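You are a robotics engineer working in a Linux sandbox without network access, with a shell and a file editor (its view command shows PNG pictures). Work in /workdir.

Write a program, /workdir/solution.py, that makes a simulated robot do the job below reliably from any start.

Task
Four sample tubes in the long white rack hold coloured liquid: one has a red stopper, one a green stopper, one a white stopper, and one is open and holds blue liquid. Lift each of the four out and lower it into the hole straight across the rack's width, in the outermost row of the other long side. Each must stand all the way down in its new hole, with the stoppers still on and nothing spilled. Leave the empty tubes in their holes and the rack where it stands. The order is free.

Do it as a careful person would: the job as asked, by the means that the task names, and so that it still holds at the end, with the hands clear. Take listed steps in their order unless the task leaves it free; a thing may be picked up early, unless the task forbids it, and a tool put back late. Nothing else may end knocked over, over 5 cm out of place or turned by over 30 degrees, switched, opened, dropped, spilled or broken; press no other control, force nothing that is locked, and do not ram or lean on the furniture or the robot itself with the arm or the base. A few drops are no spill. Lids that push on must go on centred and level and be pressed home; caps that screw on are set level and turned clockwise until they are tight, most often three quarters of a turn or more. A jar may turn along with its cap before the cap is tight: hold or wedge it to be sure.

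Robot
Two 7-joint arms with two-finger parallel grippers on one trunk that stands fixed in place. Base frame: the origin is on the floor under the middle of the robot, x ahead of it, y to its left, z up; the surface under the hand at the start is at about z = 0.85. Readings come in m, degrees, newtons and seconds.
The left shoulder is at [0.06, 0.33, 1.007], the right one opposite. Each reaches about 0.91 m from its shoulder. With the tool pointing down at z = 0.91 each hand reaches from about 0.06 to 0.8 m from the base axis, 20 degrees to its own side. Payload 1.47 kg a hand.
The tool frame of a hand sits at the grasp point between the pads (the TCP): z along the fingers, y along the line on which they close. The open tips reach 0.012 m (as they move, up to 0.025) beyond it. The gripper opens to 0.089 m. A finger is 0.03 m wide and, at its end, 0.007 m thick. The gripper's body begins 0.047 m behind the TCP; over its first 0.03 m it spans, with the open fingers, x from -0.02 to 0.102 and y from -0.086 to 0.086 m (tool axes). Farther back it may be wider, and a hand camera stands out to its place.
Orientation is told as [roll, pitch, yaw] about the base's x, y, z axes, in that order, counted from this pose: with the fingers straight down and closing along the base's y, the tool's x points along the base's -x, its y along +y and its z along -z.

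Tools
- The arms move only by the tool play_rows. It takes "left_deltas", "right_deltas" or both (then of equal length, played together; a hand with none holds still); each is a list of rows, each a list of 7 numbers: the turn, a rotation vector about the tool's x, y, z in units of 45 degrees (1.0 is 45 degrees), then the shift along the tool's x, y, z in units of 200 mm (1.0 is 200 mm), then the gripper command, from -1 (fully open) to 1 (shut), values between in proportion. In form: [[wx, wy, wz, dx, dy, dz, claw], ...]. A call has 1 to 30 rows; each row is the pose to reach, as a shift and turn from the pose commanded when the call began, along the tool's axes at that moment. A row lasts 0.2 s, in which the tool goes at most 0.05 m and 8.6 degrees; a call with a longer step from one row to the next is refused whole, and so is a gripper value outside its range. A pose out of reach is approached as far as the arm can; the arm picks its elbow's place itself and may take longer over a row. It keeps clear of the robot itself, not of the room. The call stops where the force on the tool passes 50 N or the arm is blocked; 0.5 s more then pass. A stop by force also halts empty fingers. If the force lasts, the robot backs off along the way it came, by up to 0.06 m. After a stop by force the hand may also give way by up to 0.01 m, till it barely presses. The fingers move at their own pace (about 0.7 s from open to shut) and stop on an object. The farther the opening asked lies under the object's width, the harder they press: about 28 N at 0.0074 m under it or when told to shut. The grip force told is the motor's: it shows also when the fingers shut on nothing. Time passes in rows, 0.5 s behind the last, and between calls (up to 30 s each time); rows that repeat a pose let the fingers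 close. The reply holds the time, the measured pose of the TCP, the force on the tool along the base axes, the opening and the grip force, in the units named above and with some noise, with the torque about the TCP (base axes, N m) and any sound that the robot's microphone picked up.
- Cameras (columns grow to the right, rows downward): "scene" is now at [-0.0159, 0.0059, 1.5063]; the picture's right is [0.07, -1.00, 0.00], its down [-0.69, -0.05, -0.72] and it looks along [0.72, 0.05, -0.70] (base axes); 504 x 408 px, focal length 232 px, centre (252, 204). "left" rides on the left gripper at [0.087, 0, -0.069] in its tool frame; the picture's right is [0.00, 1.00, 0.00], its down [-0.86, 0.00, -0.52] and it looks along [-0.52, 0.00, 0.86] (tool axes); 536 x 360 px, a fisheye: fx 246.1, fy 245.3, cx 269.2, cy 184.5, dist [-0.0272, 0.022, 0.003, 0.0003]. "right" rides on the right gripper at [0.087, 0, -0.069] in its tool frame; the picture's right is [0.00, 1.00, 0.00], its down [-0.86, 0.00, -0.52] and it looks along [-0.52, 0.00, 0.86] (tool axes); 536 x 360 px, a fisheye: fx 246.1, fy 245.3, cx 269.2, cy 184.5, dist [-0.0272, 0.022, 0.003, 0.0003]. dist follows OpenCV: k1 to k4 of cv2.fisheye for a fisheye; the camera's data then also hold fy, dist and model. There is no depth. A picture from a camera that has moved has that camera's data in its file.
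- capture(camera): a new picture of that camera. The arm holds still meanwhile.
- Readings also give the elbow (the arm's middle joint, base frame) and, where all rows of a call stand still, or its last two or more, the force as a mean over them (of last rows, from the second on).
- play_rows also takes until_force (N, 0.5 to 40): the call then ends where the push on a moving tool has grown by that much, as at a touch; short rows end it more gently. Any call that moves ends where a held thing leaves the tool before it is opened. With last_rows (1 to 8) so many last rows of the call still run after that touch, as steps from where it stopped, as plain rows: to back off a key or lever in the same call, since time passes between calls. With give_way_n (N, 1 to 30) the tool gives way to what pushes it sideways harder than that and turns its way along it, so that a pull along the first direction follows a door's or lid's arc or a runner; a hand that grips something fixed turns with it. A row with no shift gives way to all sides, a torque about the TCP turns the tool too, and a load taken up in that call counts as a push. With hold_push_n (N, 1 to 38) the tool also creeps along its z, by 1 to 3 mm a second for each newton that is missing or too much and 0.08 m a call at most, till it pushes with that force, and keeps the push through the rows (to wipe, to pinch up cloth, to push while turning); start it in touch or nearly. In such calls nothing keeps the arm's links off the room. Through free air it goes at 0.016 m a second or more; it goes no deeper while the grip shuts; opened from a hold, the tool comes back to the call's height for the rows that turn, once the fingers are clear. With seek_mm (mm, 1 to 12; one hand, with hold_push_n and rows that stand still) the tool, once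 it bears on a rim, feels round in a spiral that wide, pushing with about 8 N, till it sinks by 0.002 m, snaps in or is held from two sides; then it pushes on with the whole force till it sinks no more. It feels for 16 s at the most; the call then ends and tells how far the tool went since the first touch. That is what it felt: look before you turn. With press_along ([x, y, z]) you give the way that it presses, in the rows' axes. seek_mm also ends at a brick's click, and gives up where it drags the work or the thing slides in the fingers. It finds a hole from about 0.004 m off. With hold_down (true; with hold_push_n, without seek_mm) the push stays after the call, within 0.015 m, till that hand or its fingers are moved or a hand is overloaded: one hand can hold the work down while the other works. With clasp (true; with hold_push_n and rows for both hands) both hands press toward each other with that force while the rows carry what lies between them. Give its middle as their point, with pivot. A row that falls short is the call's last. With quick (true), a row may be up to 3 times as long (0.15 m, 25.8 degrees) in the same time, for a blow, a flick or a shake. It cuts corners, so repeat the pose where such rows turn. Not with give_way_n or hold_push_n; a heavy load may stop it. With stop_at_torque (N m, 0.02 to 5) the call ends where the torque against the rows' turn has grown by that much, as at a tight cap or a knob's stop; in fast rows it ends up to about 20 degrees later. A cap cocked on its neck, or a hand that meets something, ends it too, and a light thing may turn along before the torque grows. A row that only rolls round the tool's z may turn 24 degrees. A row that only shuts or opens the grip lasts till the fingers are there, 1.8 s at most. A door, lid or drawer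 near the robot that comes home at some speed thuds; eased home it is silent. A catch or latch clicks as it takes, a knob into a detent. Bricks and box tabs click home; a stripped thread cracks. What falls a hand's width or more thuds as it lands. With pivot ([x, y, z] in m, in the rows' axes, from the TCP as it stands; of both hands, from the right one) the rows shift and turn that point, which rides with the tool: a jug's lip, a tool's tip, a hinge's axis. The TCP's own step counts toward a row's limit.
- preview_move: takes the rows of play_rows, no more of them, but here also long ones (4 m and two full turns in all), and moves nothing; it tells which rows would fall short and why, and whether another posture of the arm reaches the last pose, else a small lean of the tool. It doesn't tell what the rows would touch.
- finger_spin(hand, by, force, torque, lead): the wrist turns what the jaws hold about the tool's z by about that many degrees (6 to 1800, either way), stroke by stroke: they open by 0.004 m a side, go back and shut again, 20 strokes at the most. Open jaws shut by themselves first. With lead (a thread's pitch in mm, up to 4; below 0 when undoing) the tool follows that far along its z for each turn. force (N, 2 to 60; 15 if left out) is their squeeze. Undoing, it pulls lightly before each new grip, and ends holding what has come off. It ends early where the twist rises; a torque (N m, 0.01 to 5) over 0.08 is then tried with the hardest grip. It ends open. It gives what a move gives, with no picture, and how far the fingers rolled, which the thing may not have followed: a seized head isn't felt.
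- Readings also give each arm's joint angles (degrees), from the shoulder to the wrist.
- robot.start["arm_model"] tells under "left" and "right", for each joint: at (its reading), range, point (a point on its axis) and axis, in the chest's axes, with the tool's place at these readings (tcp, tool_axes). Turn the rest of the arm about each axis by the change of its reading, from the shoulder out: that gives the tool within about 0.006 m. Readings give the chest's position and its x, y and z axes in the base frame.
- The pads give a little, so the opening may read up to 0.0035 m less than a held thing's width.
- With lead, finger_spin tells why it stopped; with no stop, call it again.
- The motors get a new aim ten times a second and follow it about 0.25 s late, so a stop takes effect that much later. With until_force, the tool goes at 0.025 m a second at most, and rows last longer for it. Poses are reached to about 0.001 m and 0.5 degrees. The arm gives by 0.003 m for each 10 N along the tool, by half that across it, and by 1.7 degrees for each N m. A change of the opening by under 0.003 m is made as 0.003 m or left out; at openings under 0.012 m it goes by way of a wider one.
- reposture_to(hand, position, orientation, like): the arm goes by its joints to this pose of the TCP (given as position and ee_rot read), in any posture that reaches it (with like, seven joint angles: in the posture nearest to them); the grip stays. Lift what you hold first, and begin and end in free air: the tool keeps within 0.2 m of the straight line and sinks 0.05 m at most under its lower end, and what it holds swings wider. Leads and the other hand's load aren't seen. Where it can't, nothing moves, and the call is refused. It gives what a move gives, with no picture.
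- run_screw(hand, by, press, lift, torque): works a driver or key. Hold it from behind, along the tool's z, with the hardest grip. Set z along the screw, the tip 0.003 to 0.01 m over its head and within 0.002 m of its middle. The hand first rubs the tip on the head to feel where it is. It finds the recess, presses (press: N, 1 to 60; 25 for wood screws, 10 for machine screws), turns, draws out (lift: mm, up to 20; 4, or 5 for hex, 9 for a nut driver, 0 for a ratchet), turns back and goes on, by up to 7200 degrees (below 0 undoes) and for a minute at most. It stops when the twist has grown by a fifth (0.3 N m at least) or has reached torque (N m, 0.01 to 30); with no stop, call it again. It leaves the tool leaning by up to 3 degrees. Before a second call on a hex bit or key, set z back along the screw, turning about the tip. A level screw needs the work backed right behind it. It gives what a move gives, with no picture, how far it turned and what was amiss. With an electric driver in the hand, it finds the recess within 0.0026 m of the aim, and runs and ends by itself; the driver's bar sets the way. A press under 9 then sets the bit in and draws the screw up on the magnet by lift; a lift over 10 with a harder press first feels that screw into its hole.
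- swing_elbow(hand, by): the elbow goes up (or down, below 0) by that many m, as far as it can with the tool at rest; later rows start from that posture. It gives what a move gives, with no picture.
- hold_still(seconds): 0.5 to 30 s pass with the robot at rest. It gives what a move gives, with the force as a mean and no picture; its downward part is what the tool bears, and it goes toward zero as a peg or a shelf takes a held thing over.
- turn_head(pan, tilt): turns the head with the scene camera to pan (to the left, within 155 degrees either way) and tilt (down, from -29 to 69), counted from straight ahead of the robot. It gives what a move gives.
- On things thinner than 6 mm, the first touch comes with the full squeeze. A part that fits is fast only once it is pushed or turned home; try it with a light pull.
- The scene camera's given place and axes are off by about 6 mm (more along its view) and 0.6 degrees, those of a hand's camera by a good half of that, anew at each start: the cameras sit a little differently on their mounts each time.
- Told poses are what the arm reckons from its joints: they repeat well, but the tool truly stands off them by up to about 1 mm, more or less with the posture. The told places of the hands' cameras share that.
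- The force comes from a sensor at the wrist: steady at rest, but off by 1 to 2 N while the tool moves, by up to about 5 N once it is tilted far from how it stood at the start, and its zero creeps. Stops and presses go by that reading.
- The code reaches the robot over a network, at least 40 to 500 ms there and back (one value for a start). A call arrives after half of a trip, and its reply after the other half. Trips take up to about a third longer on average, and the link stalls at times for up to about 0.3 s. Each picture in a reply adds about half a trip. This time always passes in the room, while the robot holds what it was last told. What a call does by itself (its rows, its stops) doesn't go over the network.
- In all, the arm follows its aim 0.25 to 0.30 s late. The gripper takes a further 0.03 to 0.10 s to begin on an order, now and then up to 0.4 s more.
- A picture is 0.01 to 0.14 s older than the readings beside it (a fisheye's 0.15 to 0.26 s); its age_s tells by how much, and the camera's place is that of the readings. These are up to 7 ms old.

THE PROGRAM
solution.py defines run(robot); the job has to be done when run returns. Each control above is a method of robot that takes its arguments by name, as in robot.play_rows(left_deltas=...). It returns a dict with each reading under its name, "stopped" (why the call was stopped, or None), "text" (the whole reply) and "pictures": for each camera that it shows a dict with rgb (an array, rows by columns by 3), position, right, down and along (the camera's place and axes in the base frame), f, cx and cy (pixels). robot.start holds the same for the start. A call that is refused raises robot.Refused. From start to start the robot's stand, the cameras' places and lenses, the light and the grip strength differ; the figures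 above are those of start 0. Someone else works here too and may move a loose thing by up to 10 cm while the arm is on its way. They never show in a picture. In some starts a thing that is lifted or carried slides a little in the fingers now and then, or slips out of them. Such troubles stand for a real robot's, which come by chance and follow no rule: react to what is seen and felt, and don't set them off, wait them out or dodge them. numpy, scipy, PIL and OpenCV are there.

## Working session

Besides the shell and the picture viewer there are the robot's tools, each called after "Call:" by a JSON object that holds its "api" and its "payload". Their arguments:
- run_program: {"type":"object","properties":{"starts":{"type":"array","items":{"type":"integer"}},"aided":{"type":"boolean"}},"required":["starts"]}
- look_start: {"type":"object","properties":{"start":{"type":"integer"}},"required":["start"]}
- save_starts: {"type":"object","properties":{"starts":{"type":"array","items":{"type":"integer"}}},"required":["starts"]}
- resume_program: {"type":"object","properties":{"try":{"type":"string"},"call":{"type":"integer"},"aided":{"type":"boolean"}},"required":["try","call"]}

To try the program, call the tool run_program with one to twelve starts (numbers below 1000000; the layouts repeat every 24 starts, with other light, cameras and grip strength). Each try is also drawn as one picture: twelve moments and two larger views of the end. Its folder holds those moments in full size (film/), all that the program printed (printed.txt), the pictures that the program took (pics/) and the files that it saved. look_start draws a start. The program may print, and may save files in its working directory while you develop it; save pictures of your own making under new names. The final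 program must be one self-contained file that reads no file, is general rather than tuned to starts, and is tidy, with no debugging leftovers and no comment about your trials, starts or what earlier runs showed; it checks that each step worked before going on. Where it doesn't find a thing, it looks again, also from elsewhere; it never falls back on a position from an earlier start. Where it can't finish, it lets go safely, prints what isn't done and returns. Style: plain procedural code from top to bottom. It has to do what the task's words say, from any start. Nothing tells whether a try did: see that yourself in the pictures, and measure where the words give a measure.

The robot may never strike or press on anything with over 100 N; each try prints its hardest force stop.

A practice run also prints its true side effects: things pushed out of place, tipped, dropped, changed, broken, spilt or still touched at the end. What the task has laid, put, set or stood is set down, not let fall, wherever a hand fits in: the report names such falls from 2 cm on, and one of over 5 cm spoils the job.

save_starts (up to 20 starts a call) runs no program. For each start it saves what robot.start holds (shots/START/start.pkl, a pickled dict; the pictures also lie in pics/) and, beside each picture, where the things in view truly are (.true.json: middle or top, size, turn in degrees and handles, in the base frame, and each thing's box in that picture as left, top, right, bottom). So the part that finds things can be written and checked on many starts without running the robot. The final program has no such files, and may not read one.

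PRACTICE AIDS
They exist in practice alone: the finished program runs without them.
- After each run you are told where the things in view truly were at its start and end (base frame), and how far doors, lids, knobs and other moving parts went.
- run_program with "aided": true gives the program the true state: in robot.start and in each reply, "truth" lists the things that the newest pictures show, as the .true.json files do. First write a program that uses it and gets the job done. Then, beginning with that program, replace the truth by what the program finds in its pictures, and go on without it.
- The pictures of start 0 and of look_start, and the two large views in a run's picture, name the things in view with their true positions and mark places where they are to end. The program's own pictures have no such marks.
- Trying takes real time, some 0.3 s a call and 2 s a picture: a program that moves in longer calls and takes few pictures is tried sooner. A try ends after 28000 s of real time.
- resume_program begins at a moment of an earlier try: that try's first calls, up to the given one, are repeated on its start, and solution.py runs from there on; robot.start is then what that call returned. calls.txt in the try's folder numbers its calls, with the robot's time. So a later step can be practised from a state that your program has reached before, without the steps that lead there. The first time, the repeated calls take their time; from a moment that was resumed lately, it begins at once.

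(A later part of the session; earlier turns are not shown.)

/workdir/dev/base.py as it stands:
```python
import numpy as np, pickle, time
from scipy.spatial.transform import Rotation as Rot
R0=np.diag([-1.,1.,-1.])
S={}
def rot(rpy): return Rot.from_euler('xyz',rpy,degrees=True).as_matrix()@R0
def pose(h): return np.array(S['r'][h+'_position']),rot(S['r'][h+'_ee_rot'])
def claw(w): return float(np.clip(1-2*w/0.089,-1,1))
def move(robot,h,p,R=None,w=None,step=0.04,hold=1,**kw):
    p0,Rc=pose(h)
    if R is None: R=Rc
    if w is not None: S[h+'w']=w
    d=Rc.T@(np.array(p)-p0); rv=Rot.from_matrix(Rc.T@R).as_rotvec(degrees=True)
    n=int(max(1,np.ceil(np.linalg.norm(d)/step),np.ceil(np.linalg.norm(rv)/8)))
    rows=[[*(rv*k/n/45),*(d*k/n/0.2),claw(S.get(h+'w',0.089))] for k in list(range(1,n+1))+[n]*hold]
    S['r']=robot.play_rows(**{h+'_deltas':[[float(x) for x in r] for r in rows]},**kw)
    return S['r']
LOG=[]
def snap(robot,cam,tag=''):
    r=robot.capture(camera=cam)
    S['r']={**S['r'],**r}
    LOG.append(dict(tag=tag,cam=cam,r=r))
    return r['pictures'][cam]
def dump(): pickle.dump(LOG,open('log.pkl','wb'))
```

View /workdir/view/a.png

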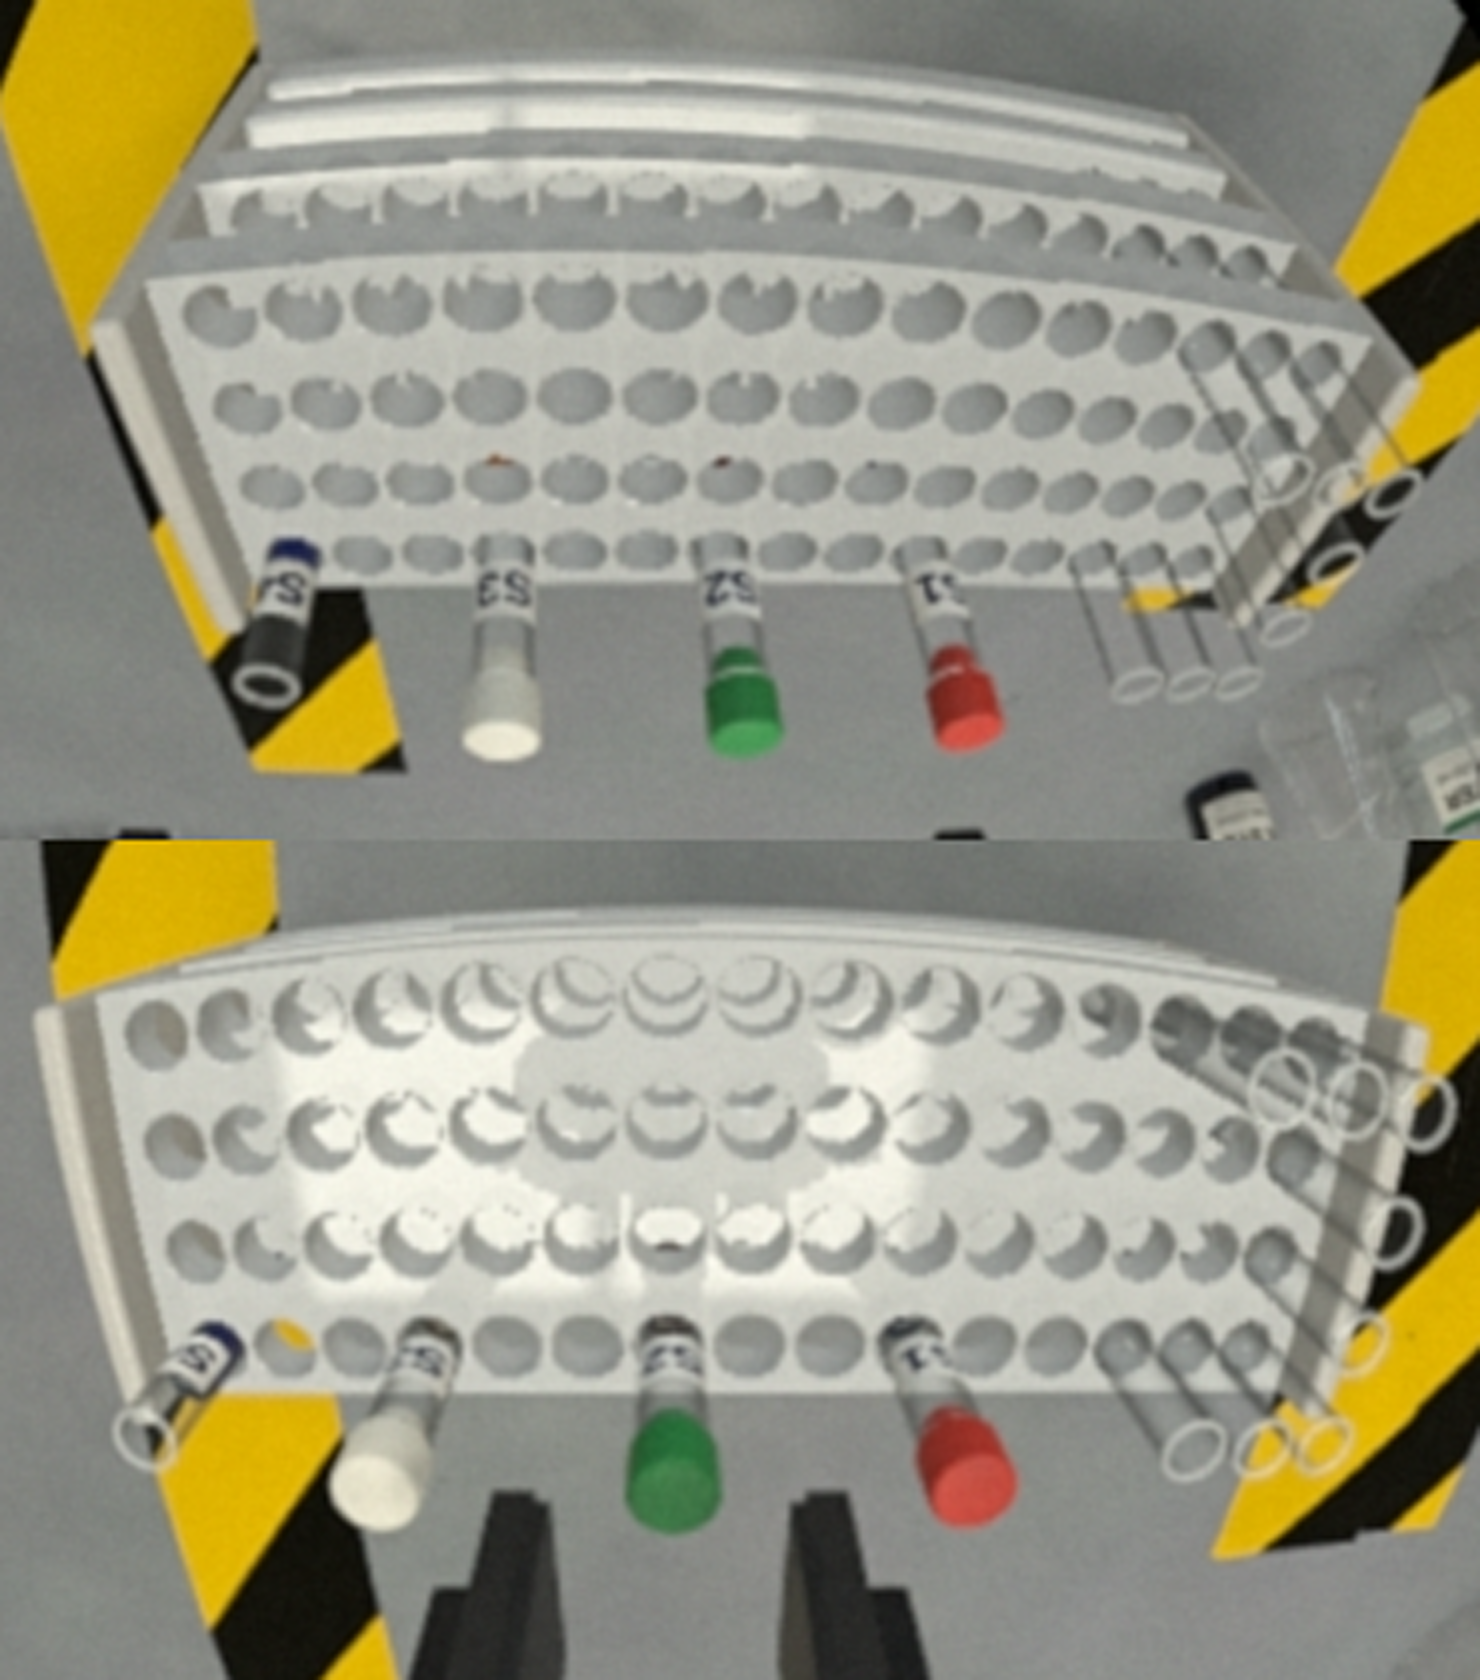

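```bash
cd /workdir; cat > dev/vis.py <<'E'
import numpy as np, cv2, json, glob
from scipy.spatial.transform import Rotation as Rot
def load(f):
    c=json.load(open(f.replace('.png','.json')))
    c={k:(np.array(v) if isinstance(v,list) else v) for k,v in c.items()}
    c['rgb']=cv2.imread(f)[:,:,::-1].copy()
    return c
def project(c,P,off=np.zeros(6)):
    A=np.array([c['right'],c['down'],c['along']])
    q=(np.asarray(P)-c['position'])@A.T
    q=(q-off[:3])@Rot.from_rotvec(off[3:]).as_matrix()
    if 'dist' in c:
        r=np.hypot(q[...,0],q[...,1])+1e-12
        th=np.arctan2(r,q[...,2]); t2=th*th; k=c['dist']
        s=th*(1+t2*(k[0]+t2*(k[1]+t2*(k[2]+t2*k[3]))))/r
    else: s=1/q[...,2]
    return np.stack([c['cx']+c['f']*q[...,0]*s,c['cy']+c.get('fy',c['f'])*q[...,1]*s],-1)
def ortho(c,z,x0,x1,y0,y1,res=0.0004,off=np.zeros(6)):
    X,Y=np.meshgrid(np.arange(x0,x1,res),np.arange(y0,y1,res),indexing='ij')
    uv=project(c,np.stack([X,Y,np.full_like(X,z)],-1),off).astype(np.float32)
    return cv2.remap(c['rgb'],uv[...,0],uv[...,1],cv2.INTER_CUBIC)
E
cat > dev/t1.py <<'E'
import sys; sys.path.insert(0,'dev')
from vis import *
fs=sorted(glob.glob('runs/004_start0/pics/*left.png'))[:9]
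cs=[load(f) for f in fs]
rows=[]
for z in (0.935,0.94,0.945,0.95,0.955):
    o=[ortho(c,z,0.41,0.52,-0.09,0.2).astype(float) for c in cs]
    rows.append(np.hstack([np.mean(o,0),o[7]]))
cv2.imwrite('view/a.png',np.vstack(rows).astype(np.uint8)[:,:,::-1])
E
python3 dev/t1.py
```

```text
(no output)
```

View /workdir/view/a.png

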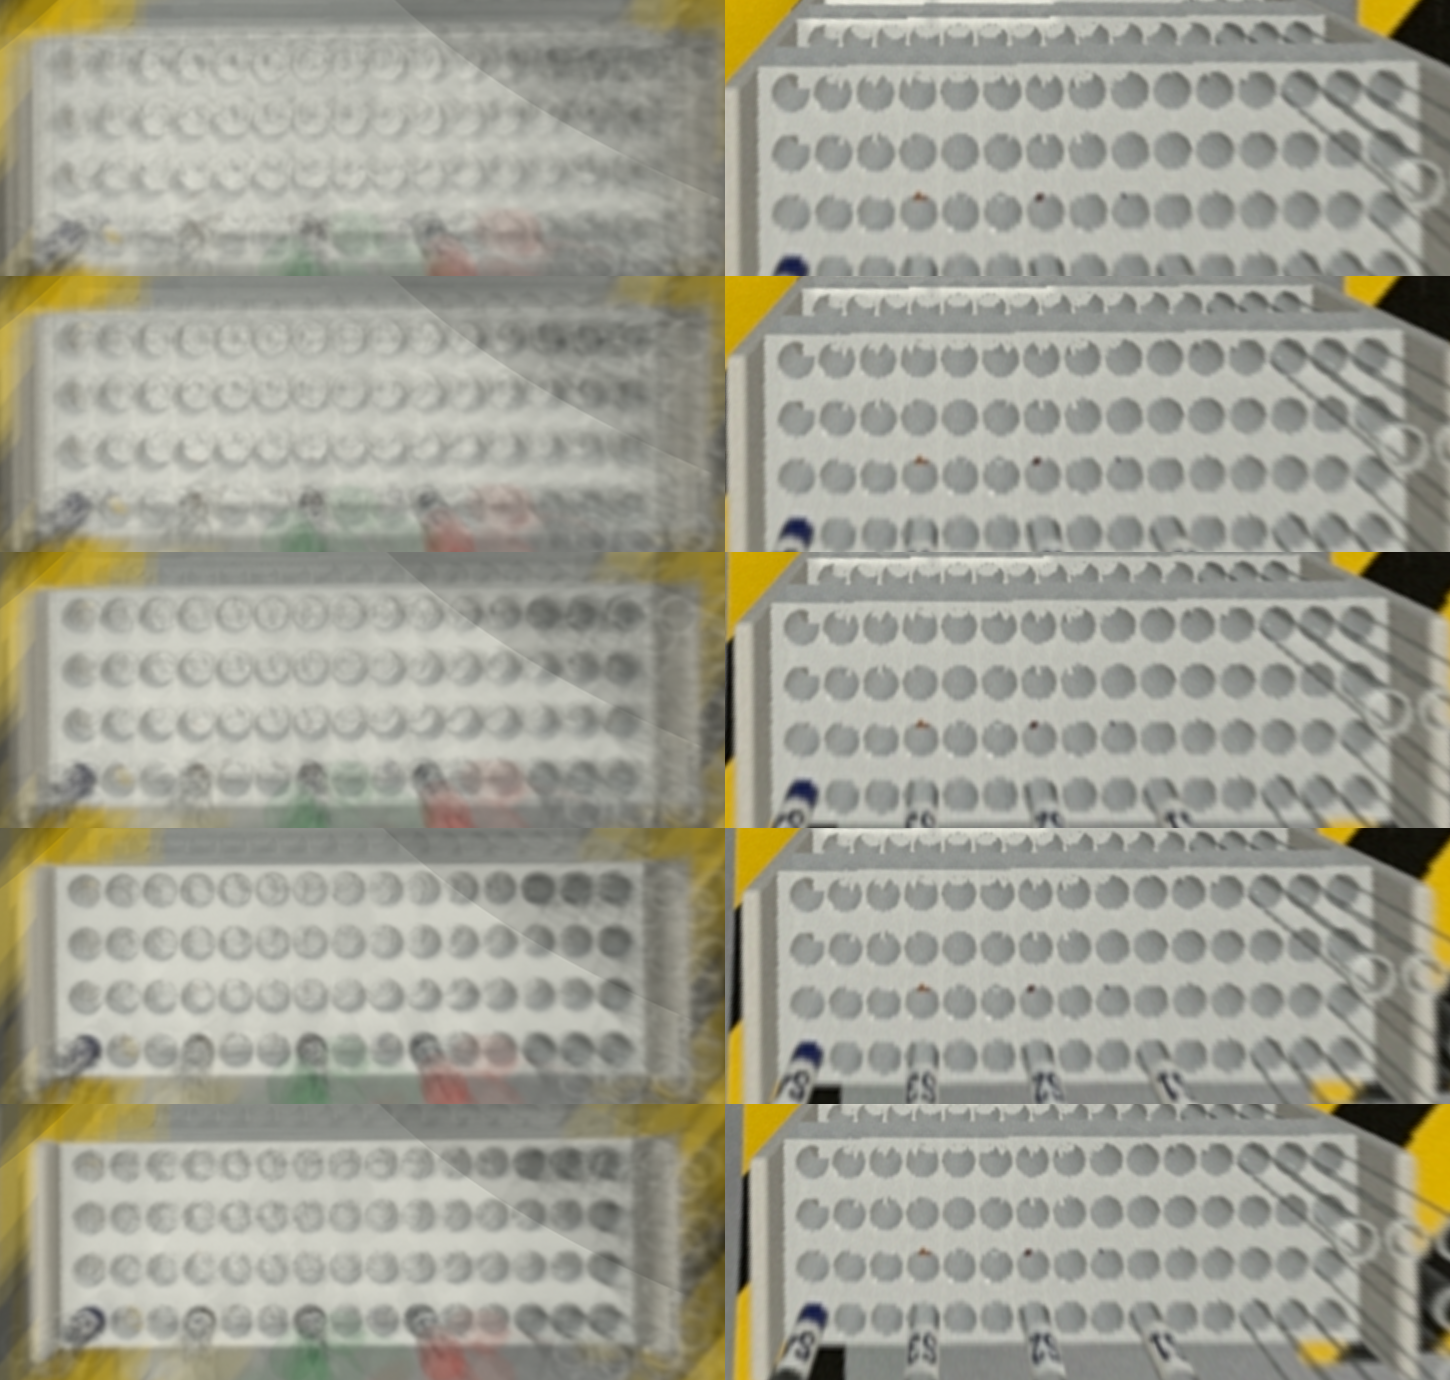

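```bash
cd /workdir; cat dev/base.py > solution.py; cat >> solution.py <<'E'
def show(tag,h='left'):
    r=S['r']
    print(tag,r['t'],r[h+'_position'],r[h+'_ee_rot'],'F',r[h+'_force'],r.get(h+'_mean force'),'w',r[h+'_width'],r[h+'_grasp_force'],r['stopped'])
def rel(robot,h,d,n=1,hold=0,w=None,**kw):
    if w is not None: S[h+'w']=w
    d=R0.T@np.array(d)
    rows=[[0,0,0,*[float(x) for x in d*k/n/0.2],claw(S.get(h+'w',0.089))] for k in list(range(1,n+1))+[n]*hold]
    S['r']=robot.play_rows(**{h+'_deltas':rows},**kw)
def tubes(r):
    for t in r['truth']:
        if t['name'] in('sample tube','tube stopper','white test tube rack'): print('     ',t['name'],t['centre'],t['tilt'],t['foot_top_z'])
def run(robot):
    S['r']=robot.start
    tr=robot.start['truth']
    ys=sorted(set(t['centre'][1] for t in tr if t['name']=='sample tube'))
    r=move(robot,'right',[0.35,-0.35,1.2],rot([0,0,0]))
    move(robot,'left',[0.496,ys[2],1.06],rot([0,0,0]),0.03,hold=0); show('a')
    for i in range(3):
        S['r']=robot.hold_still(seconds=0.5); show('still')
    for i in range(2):
        rel(robot,'left',[0,0,0]); show('zero')
    for d in ([0.0003,0,0],[0.0003,0,0],[0.0003,0,0],[-0.0003,0,0],[-0.0003,0,0],[-0.0003,0,0],[0,0.0003,0],[0,0.0003,0],[0,0.0003,0],[0,-0.0003,0],[0,-0.0003,0],[0,-0.0003,0]):
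        rel(robot,'left',d); show(str(d))
    for d in ([0,0,0.05],[-0.065,0,0],[0,0,-0.05],[0,0,0.05],[0.065,0,0],[0,0,-0.05]):
        rel(robot,'left',d,n=5); show(str(d))
    rel(robot,'left',[0,0,-0.04],n=4); show('down')
    snap(robot,'left')
    rel(robot,'left',[0,0,-0.032],n=6,until_force=4); show('down')
    snap(robot,'left')
    for w in (0.016,0.012,0.009,0.006,0.0):
        rel(robot,'left',[0,0,0],w=w,hold=2); show('grip %g'%w)
    snap(robot,'left'); tubes(S['r'])
    rel(robot,'left',[0,0,0.04],n=8,hold=2); show('up'); tubes(S['r'])
    snap(robot,'left'); tubes(S['r'])
    rel(robot,'left',[0,0,0.04],n=8,hold=2); show('up')
    snap(robot,'left'); tubes(S['r'])
    rel(robot,'left',[-0.0648,0,0],n=8,hold=2); show('across')
    snap(robot,'left'); tubes(S['r'])
    snap(robot,'scene')
    for i in range(4):
        rel(robot,'left',[0,0,-0.022],n=5,hold=2,until_force=4); show('down')
        snap(robot,'left'); tubes(S['r'])
        if S['r']['stopped']: break
    print(S['r']['text'])
    rel(robot,'left',[0,0,0],w=0.03,hold=2); show('open')
    rel(robot,'left',[0,0,0.06],n=6); show('up')
    snap(robot,'left'); tubes(S['r'])
    dump()
E
```

```text
(no output)
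```

Call:
{"api": "run_program", "payload": {"starts": [0], "aided": true}}

```text
start 0: the program ran to its end; ended at 75 s after 53 calls; force stops 0; side effects: none; picture: runs/005_start0/film.png
truly, at the start (base frame, m): sample tube middle [0.496, -0.057, 0.937], turned -90.0 degrees; white rack front row hole 15 top [0.432, -0.057, 0.887], turned -90.0 degrees; sample tube middle [0.496, -0.011, 0.937], turned -90.0 degrees; white rack front row hole 12 top [0.432, -0.011, 0.887], turned -90.0 degrees; sample tube middle [0.496, 0.035, 0.937], turned -90.0 degrees; white rack front row hole 9 top [0.431, 0.034, 0.887], turned -90.0 degrees; sample tube middle [0.496, 0.081, 0.937], turned -90.0 degrees; white rack front row hole 6 top [0.431, 0.08, 0.887], turned -90.0 degrees; tube stopper middle [0.496, 0.081, 0.989], turned -90.0 degrees; glass test tube middle [0.432, 0.156, 0.937], turned -90.0 degrees; glass test tube middle [0.453, 0.156, 0.937], turned -90.0 degrees; glass test tube middle [0.432, 0.141, 0.937], turned -90.0 degrees; glass test tube middle [0.475, 0.156, 0.937], turned -90.0 degrees; glass test tube middle [0.432, 0.126, 0.937], turned -90.0 degrees; glass test tube middle [0.497, 0.156, 0.937], turned -90.0 degrees; glass test tube middle [0.497, 0.141, 0.937], turned -90.0 degrees
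truly, at the end (base frame, m): sample tube middle [0.496, -0.057, 0.937], turned -90.0 degrees; white rack front row hole 15 top [0.432, -0.057, 0.887], turned -90.0 degrees; sample tube middle [0.496, -0.01, 0.937], turned -90.0 degrees; white rack front row hole 12 top [0.432, -0.011, 0.887], turned -90.0 degrees; sample tube middle [0.432, 0.035, 0.937], turned -90.0 degrees; white rack front row hole 9 top [0.431, 0.034, 0.887], turned -90.0 degrees; sample tube middle [0.496, 0.081, 0.937], turned -90.0 degrees; white rack front row hole 6 top [0.431, 0.08, 0.887], turned -90.0 degrees; tube stopper middle [0.433, 0.035, 0.989], turned -90.0 degrees; tube stopper middle [0.496, 0.081, 0.989], turned -90.0 degrees; tube stopper middle [0.496, -0.01, 0.989], turned -90.0 degrees; glass test tube middle [0.432, 0.126, 0.937], turned -90.0 degrees; glass test tube middle [0.432, 0.141, 0.937], turned -90.0 degrees; white test tube rack middle [0.464, 0.059, 0.908], turned -90.0 degrees; glass test tube middle [0.497, 0.126, 0.937], turned -90.0 degrees; glass test tube middle [0.432, 0.156, 0.937], turned -90.0 degrees
 0.999]
      tube stopper [0.496, 0.081, 0.989] 1 [0.98, 0.999]
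      white test tube rack [0.464, 0.059, 0.908] 0 [0.85, 0.966]
down 64.7 [0.4308, 0.0352, 1.0239] [0.0, 0.1, 0.0] F [0.1, -0.3, 0.4] [-0.09, -0.34, 0.27] w 0.0139 28.1 None
      sample tube [0.496, -0.057, 0.937] 1 [0.887, 0.988]
      sample tube [0.496, -0.011, 0.937] 1 [0.887, 0.988]
      sample tube [0.431, 0.035, 0.974] 0 [0.924, 1.024]
      sample tube [0.496, 0.081, 0.937] 1 [0.887, 0.988]
      tube stopper [0.431, 0.035, 1.025] 0 [1.016, 1.035]
      tube stopper [0.496, -0.01, 0.989] 1 [0.98, 0.999]
      tube stopper [0.496, 0.081, 0.989] 1 [0.98, 0.999]
      white test tube rack [0.464, 0.059, 0.908] 0 [0.85, 0.966]
down 67.4 [0.4308, 0.0355, 1.002] [-0.1, 0.2, -0.1] F [-0.2, -1.2, 0.1] [-0.16, -1.05, 0.27] w 0.0139 27.9 None
      sample tube [0.496, -0.057, 0.937] 1 [0.887, 0.988]
      sample tube [0.496, -0.011, 0.937] 1 [0.887, 0.988]
      sample tube [0.431, 0.035, 0.952] 0 [0.902, 1.002]
      sample tube [0.496, 0.081, 0.937] 1 [0.887, 0.988]
      tube stopper [0.431, 0.035, 1.003] 0 [0.994, 1.013]
      tube stopper [0.496, 0.081, 0.989] 1 [0.98, 0.999]
      white test tube rack [0.464, 0.059, 0.908] 0 [0.85, 0.966]
down 69.8 [0.4318, 0.0352, 0.988] [0.0, 0.2, 0.0] F [0.0, -0.1, 0.9] None w 0.0139 27.5 stopped in row 5 (left hand): the force on the tool changed by as much as was asked; the commanded pose now lies on the row's line, as far along as the tool got
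      sample tube [0.496, -0.057, 0.937] 1 [0.887, 0.988]
      sample tube [0.496, -0.01, 0.937] 1 [0.887, 0.988]
      sample tube [0.432, 0.035, 0.937] 0 [0.887, 0.987]
      sample tube [0.496, 0.081, 0.937] 1 [0.887, 0.988]
      tube stopper [0.432, 0.035, 0.989] 0 [0.98, 0.999]
      tube stopper [0.496, 0.081, 0.989] 1 [0.98, 0.999]
      white test tube rack [0.464, 0.059, 0.908] 0 [0.85, 0.966]
taken
open 71.9 [0.4313, 0.0354, 0.9878] [0.0, 0.2, 0.0] F [0.1, -0.2, 0.1] [0.11, -0.17, 0.27] w 0.0304 0.1 None
up 74.0 [0.4314, 0.0355, 1.0484] [0.0, 0.1, -0.1] F [0.0, -0.4, 0.5] None w 0.0304 0.0 None
      sample tube [0.496, -0.057, 0.937] 1 [0.887, 0.988]
      sample tube [0.496, -0.01, 0.937] 1 [0.887, 0.988]
      sample tube [0.432, 0.035, 0.937] 0 [0.887, 0.988]
      sample tube [0.496, 0.081, 0.937] 1 [0.887, 0.988]
      tube stopper [0.433, 0.035, 0.989] 0 [0.98, 0.999]
      tube stopper [0.496, 0.081, 0.989] 1 [0.98, 0.999]
      white test tube rack [0.464, 0.059, 0.908] 0 [0.85, 0.966]
```

```bash
cd /workdir; grep -v "^     " runs/005_start0/printed.txt | cut -c1-170 | head -60; grep -A9 -E "^(grip 0 |up|across)" runs/005_start0/printed.txt | grep -E "0.03[456]" | head -30;  python3 - <<'E'
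import cv2,numpy as np,glob
fs=sorted(glob.glob('runs/005_start0/pics/*left.png'))[1:10]
ims=[cv2.resize(cv2.imread(f)[90:360,170:370],None,fx=2,fy=2,interpolation=cv2.INTER_CUBIC) for f in fs]
ims+= [np.zeros_like(ims[0])]*(10-len(ims))
cv2.imwrite('view/a.png',np.vstack([np.hstack(ims[:5]),np.hstack(ims[5:10])]))
E
```

```text
a 4.6 [0.4961, 0.0367, 1.0604] [0.1, 0.1, -0.1] F [0.0, -0.3, -0.1] None w 0.0296 0.0 None
still 6.0 [0.4964, 0.0372, 1.0605] [0.0, 0.1, 0.0] F [-0.3, -0.2, 0.3] [-0.19, -0.24, 0.2] w 0.0296 0.1 None
still 7.3 [0.4964, 0.0372, 1.0605] [0.0, 0.1, 0.0] F [-0.4, -0.3, 0.2] [-0.21, -0.24, 0.22] w 0.0296 0.0 None
still 8.6 [0.4964, 0.0372, 1.0605] [0.0, 0.1, 0.0] F [-0.3, -0.3, 0.3] [-0.15, -0.28, 0.21] w 0.0296 0.0 None
zero 10.5 [0.4963, 0.0357, 1.0595] [0.0, 0.1, 0.0] F [-0.2, 0.1, 0.2] [-0.13, -0.25, 0.21] w 0.0296 0.1 None
zero 11.6 [0.4963, 0.0357, 1.0596] [0.0, 0.1, 0.0] F [-0.1, -0.2, 0.0] [-0.04, -0.2, 0.16] w 0.0296 0.0 None
[0.0003, 0, 0] 12.6 [0.4963, 0.0357, 1.0596] [0.0, 0.1, 0.0] F [-0.3, -0.2, 0.3] None w 0.0296 0.1 None
[0.0003, 0, 0] 13.7 [0.4963, 0.0357, 1.0596] [0.0, 0.1, 0.0] F [-0.3, -0.2, 0.0] None w 0.0296 0.1 None
[0.0003, 0, 0] 14.8 [0.4963, 0.0357, 1.0596] [0.0, 0.1, 0.0] F [0.1, 0.0, 0.2] None w 0.0296 0.0 None
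[-0.0003, 0, 0] 15.8 [0.4963, 0.0357, 1.0596] [0.0, 0.1, 0.0] F [0.0, -0.4, 0.2] None w 0.0296 0.1 None
[-0.0003, 0, 0] 16.9 [0.4963, 0.0357, 1.0596] [0.0, 0.1, 0.0] F [0.0, -0.1, 0.2] None w 0.0296 0.0 None
[-0.0003, 0, 0] 18.0 [0.4963, 0.0357, 1.0596] [0.0, 0.1, 0.0] F [0.0, -0.3, 0.2] None w 0.0296 0.1 None
[0, 0.0003, 0] 19.1 [0.4963, 0.0357, 1.0596] [0.0, 0.1, 0.0] F [-0.2, -0.3, 0.3] None w 0.0296 0.0 None
[0, 0.0003, 0] 20.2 [0.4963, 0.0357, 1.0596] [0.0, 0.1, 0.0] F [0.0, -0.2, 0.1] None w 0.0296 0.2 None
[0, 0.0003, 0] 21.2 [0.4963, 0.0357, 1.0596] [0.0, 0.1, 0.0] F [-0.1, -0.3, 0.2] None w 0.0296 0.1 None
[0, -0.0003, 0] 22.3 [0.4963, 0.0357, 1.0596] [0.0, 0.1, 0.0] F [0.1, -0.3, 0.6] None w 0.0296 0.0 None
[0, -0.0003, 0] 23.4 [0.4963, 0.0357, 1.0596] [0.0, 0.1, 0.0] F [-0.1, -0.3, 0.1] None w 0.0296 0.1 None
[0, -0.0003, 0] 24.4 [0.4963, 0.0357, 1.0596] [0.0, 0.1, 0.0] F [0.1, 0.0, 0.2] None w 0.0296 0.2 None
[0, 0, 0.05] 26.3 [0.4965, 0.036, 1.1099] [0.0, 0.1, 0.0] F [0.0, 0.0, 0.3] None w 0.0296 0.0 None
[-0.065, 0, 0] 28.4 [0.431, 0.035, 1.1092] [0.0, 0.1, -0.1] F [0.0, -0.3, 0.2] None w 0.0296 0.1 None
[0, 0, -0.05] 30.2 [0.4306, 0.0353, 1.0605] [0.0, 0.2, 0.0] F [-0.2, -0.1, 0.6] None w 0.0299 0.1 None
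[0, 0, 0.05] 32.1 [0.4307, 0.035, 1.1097] [0.0, 0.1, 0.0] F [-0.2, 0.1, 0.2] None w 0.0296 0.0 None
[0.065, 0, 0] 34.0 [0.4959, 0.0348, 1.1094] [0.1, 0.2, -0.1] F [-0.1, 0.2, 0.3] None w 0.0296 0.1 None
[0, 0, -0.05] 35.9 [0.4958, 0.0353, 1.06] [0.0, 0.2, -0.1] F [-0.2, -0.2, 0.3] None w 0.0296 0.1 None
down 37.6 [0.4958, 0.035, 1.0203] [0.1, 0.2, -0.1] F [0.1, -0.2, 0.1] None w 0.0296 0.0 None
down 40.2 [0.4959, 0.0351, 0.9877] [0.1, 0.2, -0.1] F [-0.1, -0.2, 0.5] None w 0.0296 0.2 None
grip 0.016 42.4 [0.4961, 0.0355, 0.9877] [0.0, 0.1, -0.1] F [0.2, 0.0, 0.3] [-0.07, -0.02, 0.3] w 0.0159 0.1 None
grip 0.012 43.9 [0.4961, 0.0355, 0.9877] [0.0, 0.1, -0.1] F [0.0, -0.1, 0.3] [-0.07, 0.0, 0.29] w 0.0139 3.9 None
grip 0.009 45.6 [0.4961, 0.0355, 0.9877] [0.0, 0.1, -0.1] F [-0.3, 0.1, 0.2] [-0.08, -0.07, 0.3] w 0.0139 14.6 None
grip 0.006 47.0 [0.4961, 0.0354, 0.9877] [0.0, 0.1, -0.1] F [0.0, -0.4, 0.4] [-0.08, -0.3, 0.31] w 0.0139 27.8 None
grip 0 48.5 [0.4961, 0.0354, 0.9877] [0.0, 0.1, -0.1] F [-0.1, -0.5, 0.5] [-0.07, -0.5, 0.33] w 0.0139 27.9 None
up 51.9 [0.4957, 0.0354, 1.0278] [0.0, 0.1, -0.1] F [0.1, -0.3, 0.0] [-0.15, -0.17, 0.12] w 0.0139 27.6 None
up 55.2 [0.4959, 0.0356, 1.0682] [0.0, 0.1, -0.1] F [-0.1, -0.2, 0.0] [-0.1, -0.11, 0.15] w 0.0139 28.1 None
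across 58.6 [0.4308, 0.035, 1.0678] [0.0, 0.1, -0.1] F [-0.1, -0.2, 0.1] [-0.04, -0.12, 0.26] w 0.0139 28.1 None
down 61.9 [0.4311, 0.0352, 1.0461] [0.0, 0.1, 0.0] F [-0.1, -0.4, 0.5] [-0.03, -0.37, 0.42] w 0.0139 28.0 None
down 64.7 [0.4308, 0.0352, 1.0239] [0.0, 0.1, 0.0] F [0.1, -0.3, 0.4] [-0.09, -0.34, 0.27] w 0.0139 28.1 None
down 67.4 [0.4308, 0.0355, 1.002] [-0.1, 0.2, -0.1] F [-0.2, -1.2, 0.1] [-0.16, -1.05, 0.27] w 0.0139 27.9 None
down 69.8 [0.4318, 0.0352, 0.988] [0.0, 0.2, 0.0] F [0.0, -0.1, 0.9] None w 0.0139 27.5 stopped in row 5 (left hand): the force on the tool changed by as much as was aske
taken
open 71.9 [0.4313, 0.0354, 0.9878] [0.0, 0.2, 0.0] F [0.1, -0.2, 0.1] [0.11, -0.17, 0.27] w 0.0304 0.1 None
up 74.0 [0.4314, 0.0355, 1.0484] [0.0, 0.1, -0.1] F [0.0, -0.4, 0.5] None w 0.0304 0.0 None
grip 0 48.5 [0.4961, 0.0354, 0.9877] [0.0, 0.1, -0.1] F [-0.1, -0.5, 0.5] [-0.07, -0.5, 0.33] w 0.0139 27.9 None
      sample tube [0.496, 0.035, 0.937] 0 [0.887, 0.988]
      tube stopper [0.496, 0.035, 0.989] 0 [0.98, 0.999]
up 51.9 [0.4957, 0.0354, 1.0278] [0.0, 0.1, -0.1] F [0.1, -0.3, 0.0] [-0.15, -0.17, 0.12] w 0.0139 27.6 None
      sample tube [0.496, 0.035, 0.977] 0 [0.927, 1.027]
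      tube stopper [0.496, 0.035, 1.029] 0 [1.02, 1.039]
up 55.2 [0.4959, 0.0356, 1.0682] [0.0, 0.1, -0.1] F [-0.1, -0.2, 0.0] [-0.1, -0.11, 0.15] w 0.0139 28.1 None
      sample tube [0.496, 0.035, 1.018] 0 [0.968, 1.068]
      tube stopper [0.496, 0.036, 1.07] 0 [1.06, 1.079]
across 58.6 [0.4308, 0.035, 1.0678] [0.0, 0.1, -0.1] F [-0.1, -0.2, 0.1] [-0.04, -0.12, 0.26] w 0.0139 28.1 None
      sample tube [0.431, 0.035, 1.017] 0 [0.967, 1.067]
      tube stopper [0.431, 0.035, 1.069] 0 [1.06, 1.079]
down 61.9 [0.4311, 0.0352, 1.0461] [0.0, 0.1, 0.0] F [-0.1, -0.4, 0.5] [-0.03, -0.37, 0.42] w 0.0139 28.0 None
up 74.0 [0.4314, 0.0355, 1.0484] [0.0, 0.1, -0.1] F [0.0, -0.4, 0.5] None w 0.0304 0.0 None
      sample tube [0.432, 0.035, 0.937] 0 [0.887, 0.988]
      tube stopper [0.433, 0.035, 0.989] 0 [0.98, 0.999]
```

View /workdir/view/a.png

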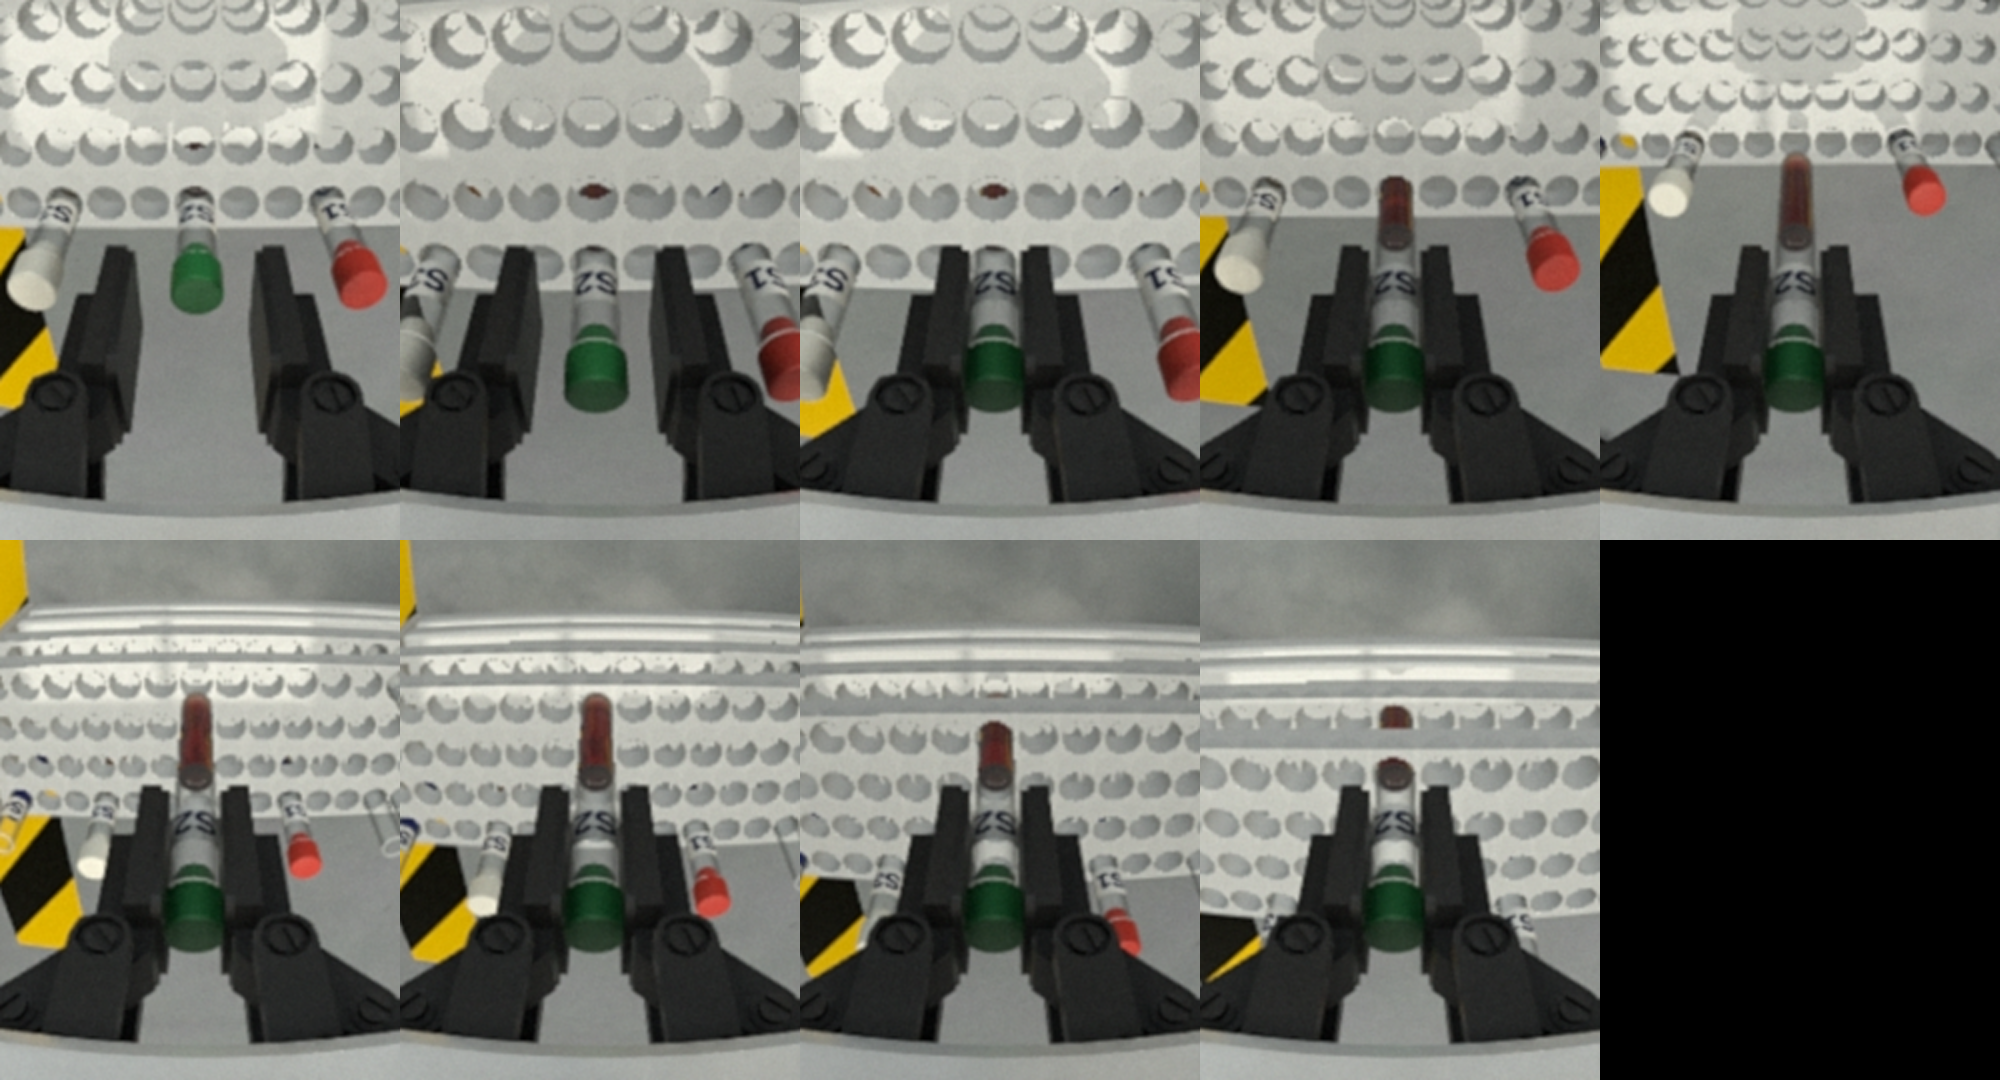

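```bash
cd /workdir; cat > dev/base.py <<'E'
import numpy as np, pickle, time
from scipy.spatial.transform import Rotation as Rot
R0=np.diag([-1.,1.,-1.])
S={}
def rot(rpy): return Rot.from_euler('xyz',rpy,degrees=True).as_matrix()@R0
def pose(h): return np.array(S['r'][h+'_position']),rot(S['r'][h+'_ee_rot'])
def claw(w): return float(np.clip(1-2*w/0.089,-1,1))
def move(robot,h,p=None,R=None,w=None,step=0.04,hold=1,**kw):
    p0,Rc=S.get(h+'cmd',pose(h))
    if R is None: R=Rc
    p=p0 if p is None else np.array(p,float)
    if w is not None: S[h+'w']=w
    d=Rc.T@(p-p0); rv=Rot.from_matrix(Rc.T@R).as_rotvec(degrees=True)
    n=int(max(1,np.ceil(np.linalg.norm(d)/step),np.ceil(np.linalg.norm(rv)/8)))
    rows=[[*(rv*k/n/45),*(d*k/n/0.2),claw(S.get(h+'w',0.089))] for k in list(range(1,n+1))+[n]*hold]
    r=S['r']=robot.play_rows(**{h+'_deltas':[[float(x) for x in r] for r in rows]},**kw)
    if r['stopped']:
        u=(p-p0)/max(np.linalg.norm(p-p0),1e-9)
        S[h+'cmd']=(p0+u*((pose(h)[0]-p0)@u),R)
    elif 'out of reach' in r['text']:
        print('REACH',[l for l in r['text'].split('\n') if 'out of reach' in l]); S[h+'cmd']=pose(h)
    else: S[h+'cmd']=(p,R)
    return r
LOG=[]
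def snap(robot,cam,tag=''):
    r=robot.capture(camera=cam)
    LOG.append(dict(tag=tag,cam=cam,r={**S['r'],**r}))
    S['truth']=r.get('truth')
    return r['pictures'][cam]
def dump(): pickle.dump(LOG,open('log.pkl','wb'))
def show(tag,h,extra=''):
    r=S['r']
    snd=[l for l in r['text'].split('\n') if 'sound' in l or 'hear' in l]
    print(tag,r['t'],r[h+'_position'],r[h+'_ee_rot'],'F',r.get(h+'_mean force',r[h+'_force']),'w',r[h+'_width'],r[h+'_grasp_force'],extra,(r['stopped'] or '')[:110],*snd)
E
cat dev/base.py > solution.py; cat >> solution.py <<'E'
def things(name,tr=None): return [t for t in (tr or S['r']['truth']) if t['name']==name]
def held(h):
    p=pose(h)[0]
    ts=things('sample tube')
    if not ts: return 'none'
    t=min(ts,key=lambda t:np.linalg.norm(np.array(t['centre'])[:2]-p[:2]))
    return 'REL %s tilt %s'%(np.round((np.array(t['centre'])-p)*1000,1),t['tilt'])
def run(robot):
    S['r']=robot.start
    for c in ('left','right','scene'): LOG.append(dict(tag='start',cam=c,r=robot.start))
    ys=sorted(set(t['centre'][1] for t in things('sample tube')))
    yc=ys[0]+0.107
    h,o,s=('left','right',1) if ys[0]>-0.08 else ('right','left',-1)
    move(robot,o,[0.33,-s*0.36,1.2],rot([0,0,0]))
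    for p,e in [([0.43,yc,1.10],[0,0,0]),([0.44,yc-0.03*s,1.05],[0,0,45*s]),([0.44,yc+0.02*s,1.05],[0,0,-20*s]),([0.46,yc,1.05],[0,-25,0]),([0.43,yc-0.04,1.04],[0,0,0])]:
        move(robot,h,p,rot(e),hold=2); show('view',h)
        snap(robot,h,'survey')
    print([t['centre'] for t in things('sample tube',S['truth'])])
    try:
      for k in range(4):
        ts=sorted([t['centre'] for t in things('sample tube',S['truth']) if t['centre'][0]>0.46],key=lambda c:c[1])
        x,y,_=ts[0]
        zg=0.995 if k==0 else 0.988
        move(robot,h,[x,y,1.05],rot([0,0,0]),0.026)
        move(robot,h,[x,y,1.025]); snap(robot,h,'above%d'%k)
        move(robot,h,[x,y,zg],step=0.01,until_force=5); show('%d down'%k,h,held(h))
        snap(robot,h,'around%d'%k)
        move(robot,h,w=0,hold=2); show('%d grip'%k,h,held(h))
        snap(robot,h,'grip%d'%k)
        for dz in (0.03,0.06,0.085):
            move(robot,h,[x,y,zg+dz],step=0.008); show('%d up'%k,h,held(h))
        snap(robot,h,'up%d'%k)
        move(robot,h,[x-0.0647,y,zg+0.085],step=0.01); show('%d across'%k,h,held(h))
        snap(robot,h,'across%d'%k)
        for dz in (0.055,0.025,-0.003):
            r=move(robot,h,[x-0.0647,y,zg+dz],step=0.006,until_force=4); show('%d in'%k,h,held(h))
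            if r['stopped']: break
        snap(robot,h,'in%d'%k)
        if r['stopped'] and pose(h)[0][2]>zg+0.03: return
        move(robot,h,w=0.026,hold=2); show('%d open'%k,h,held(h))
        move(robot,h,[x-0.0647,y,1.05],step=0.015)
        snap(robot,h,'done%d'%k)
    finally: dump()
E
```

```text
(no output)
```

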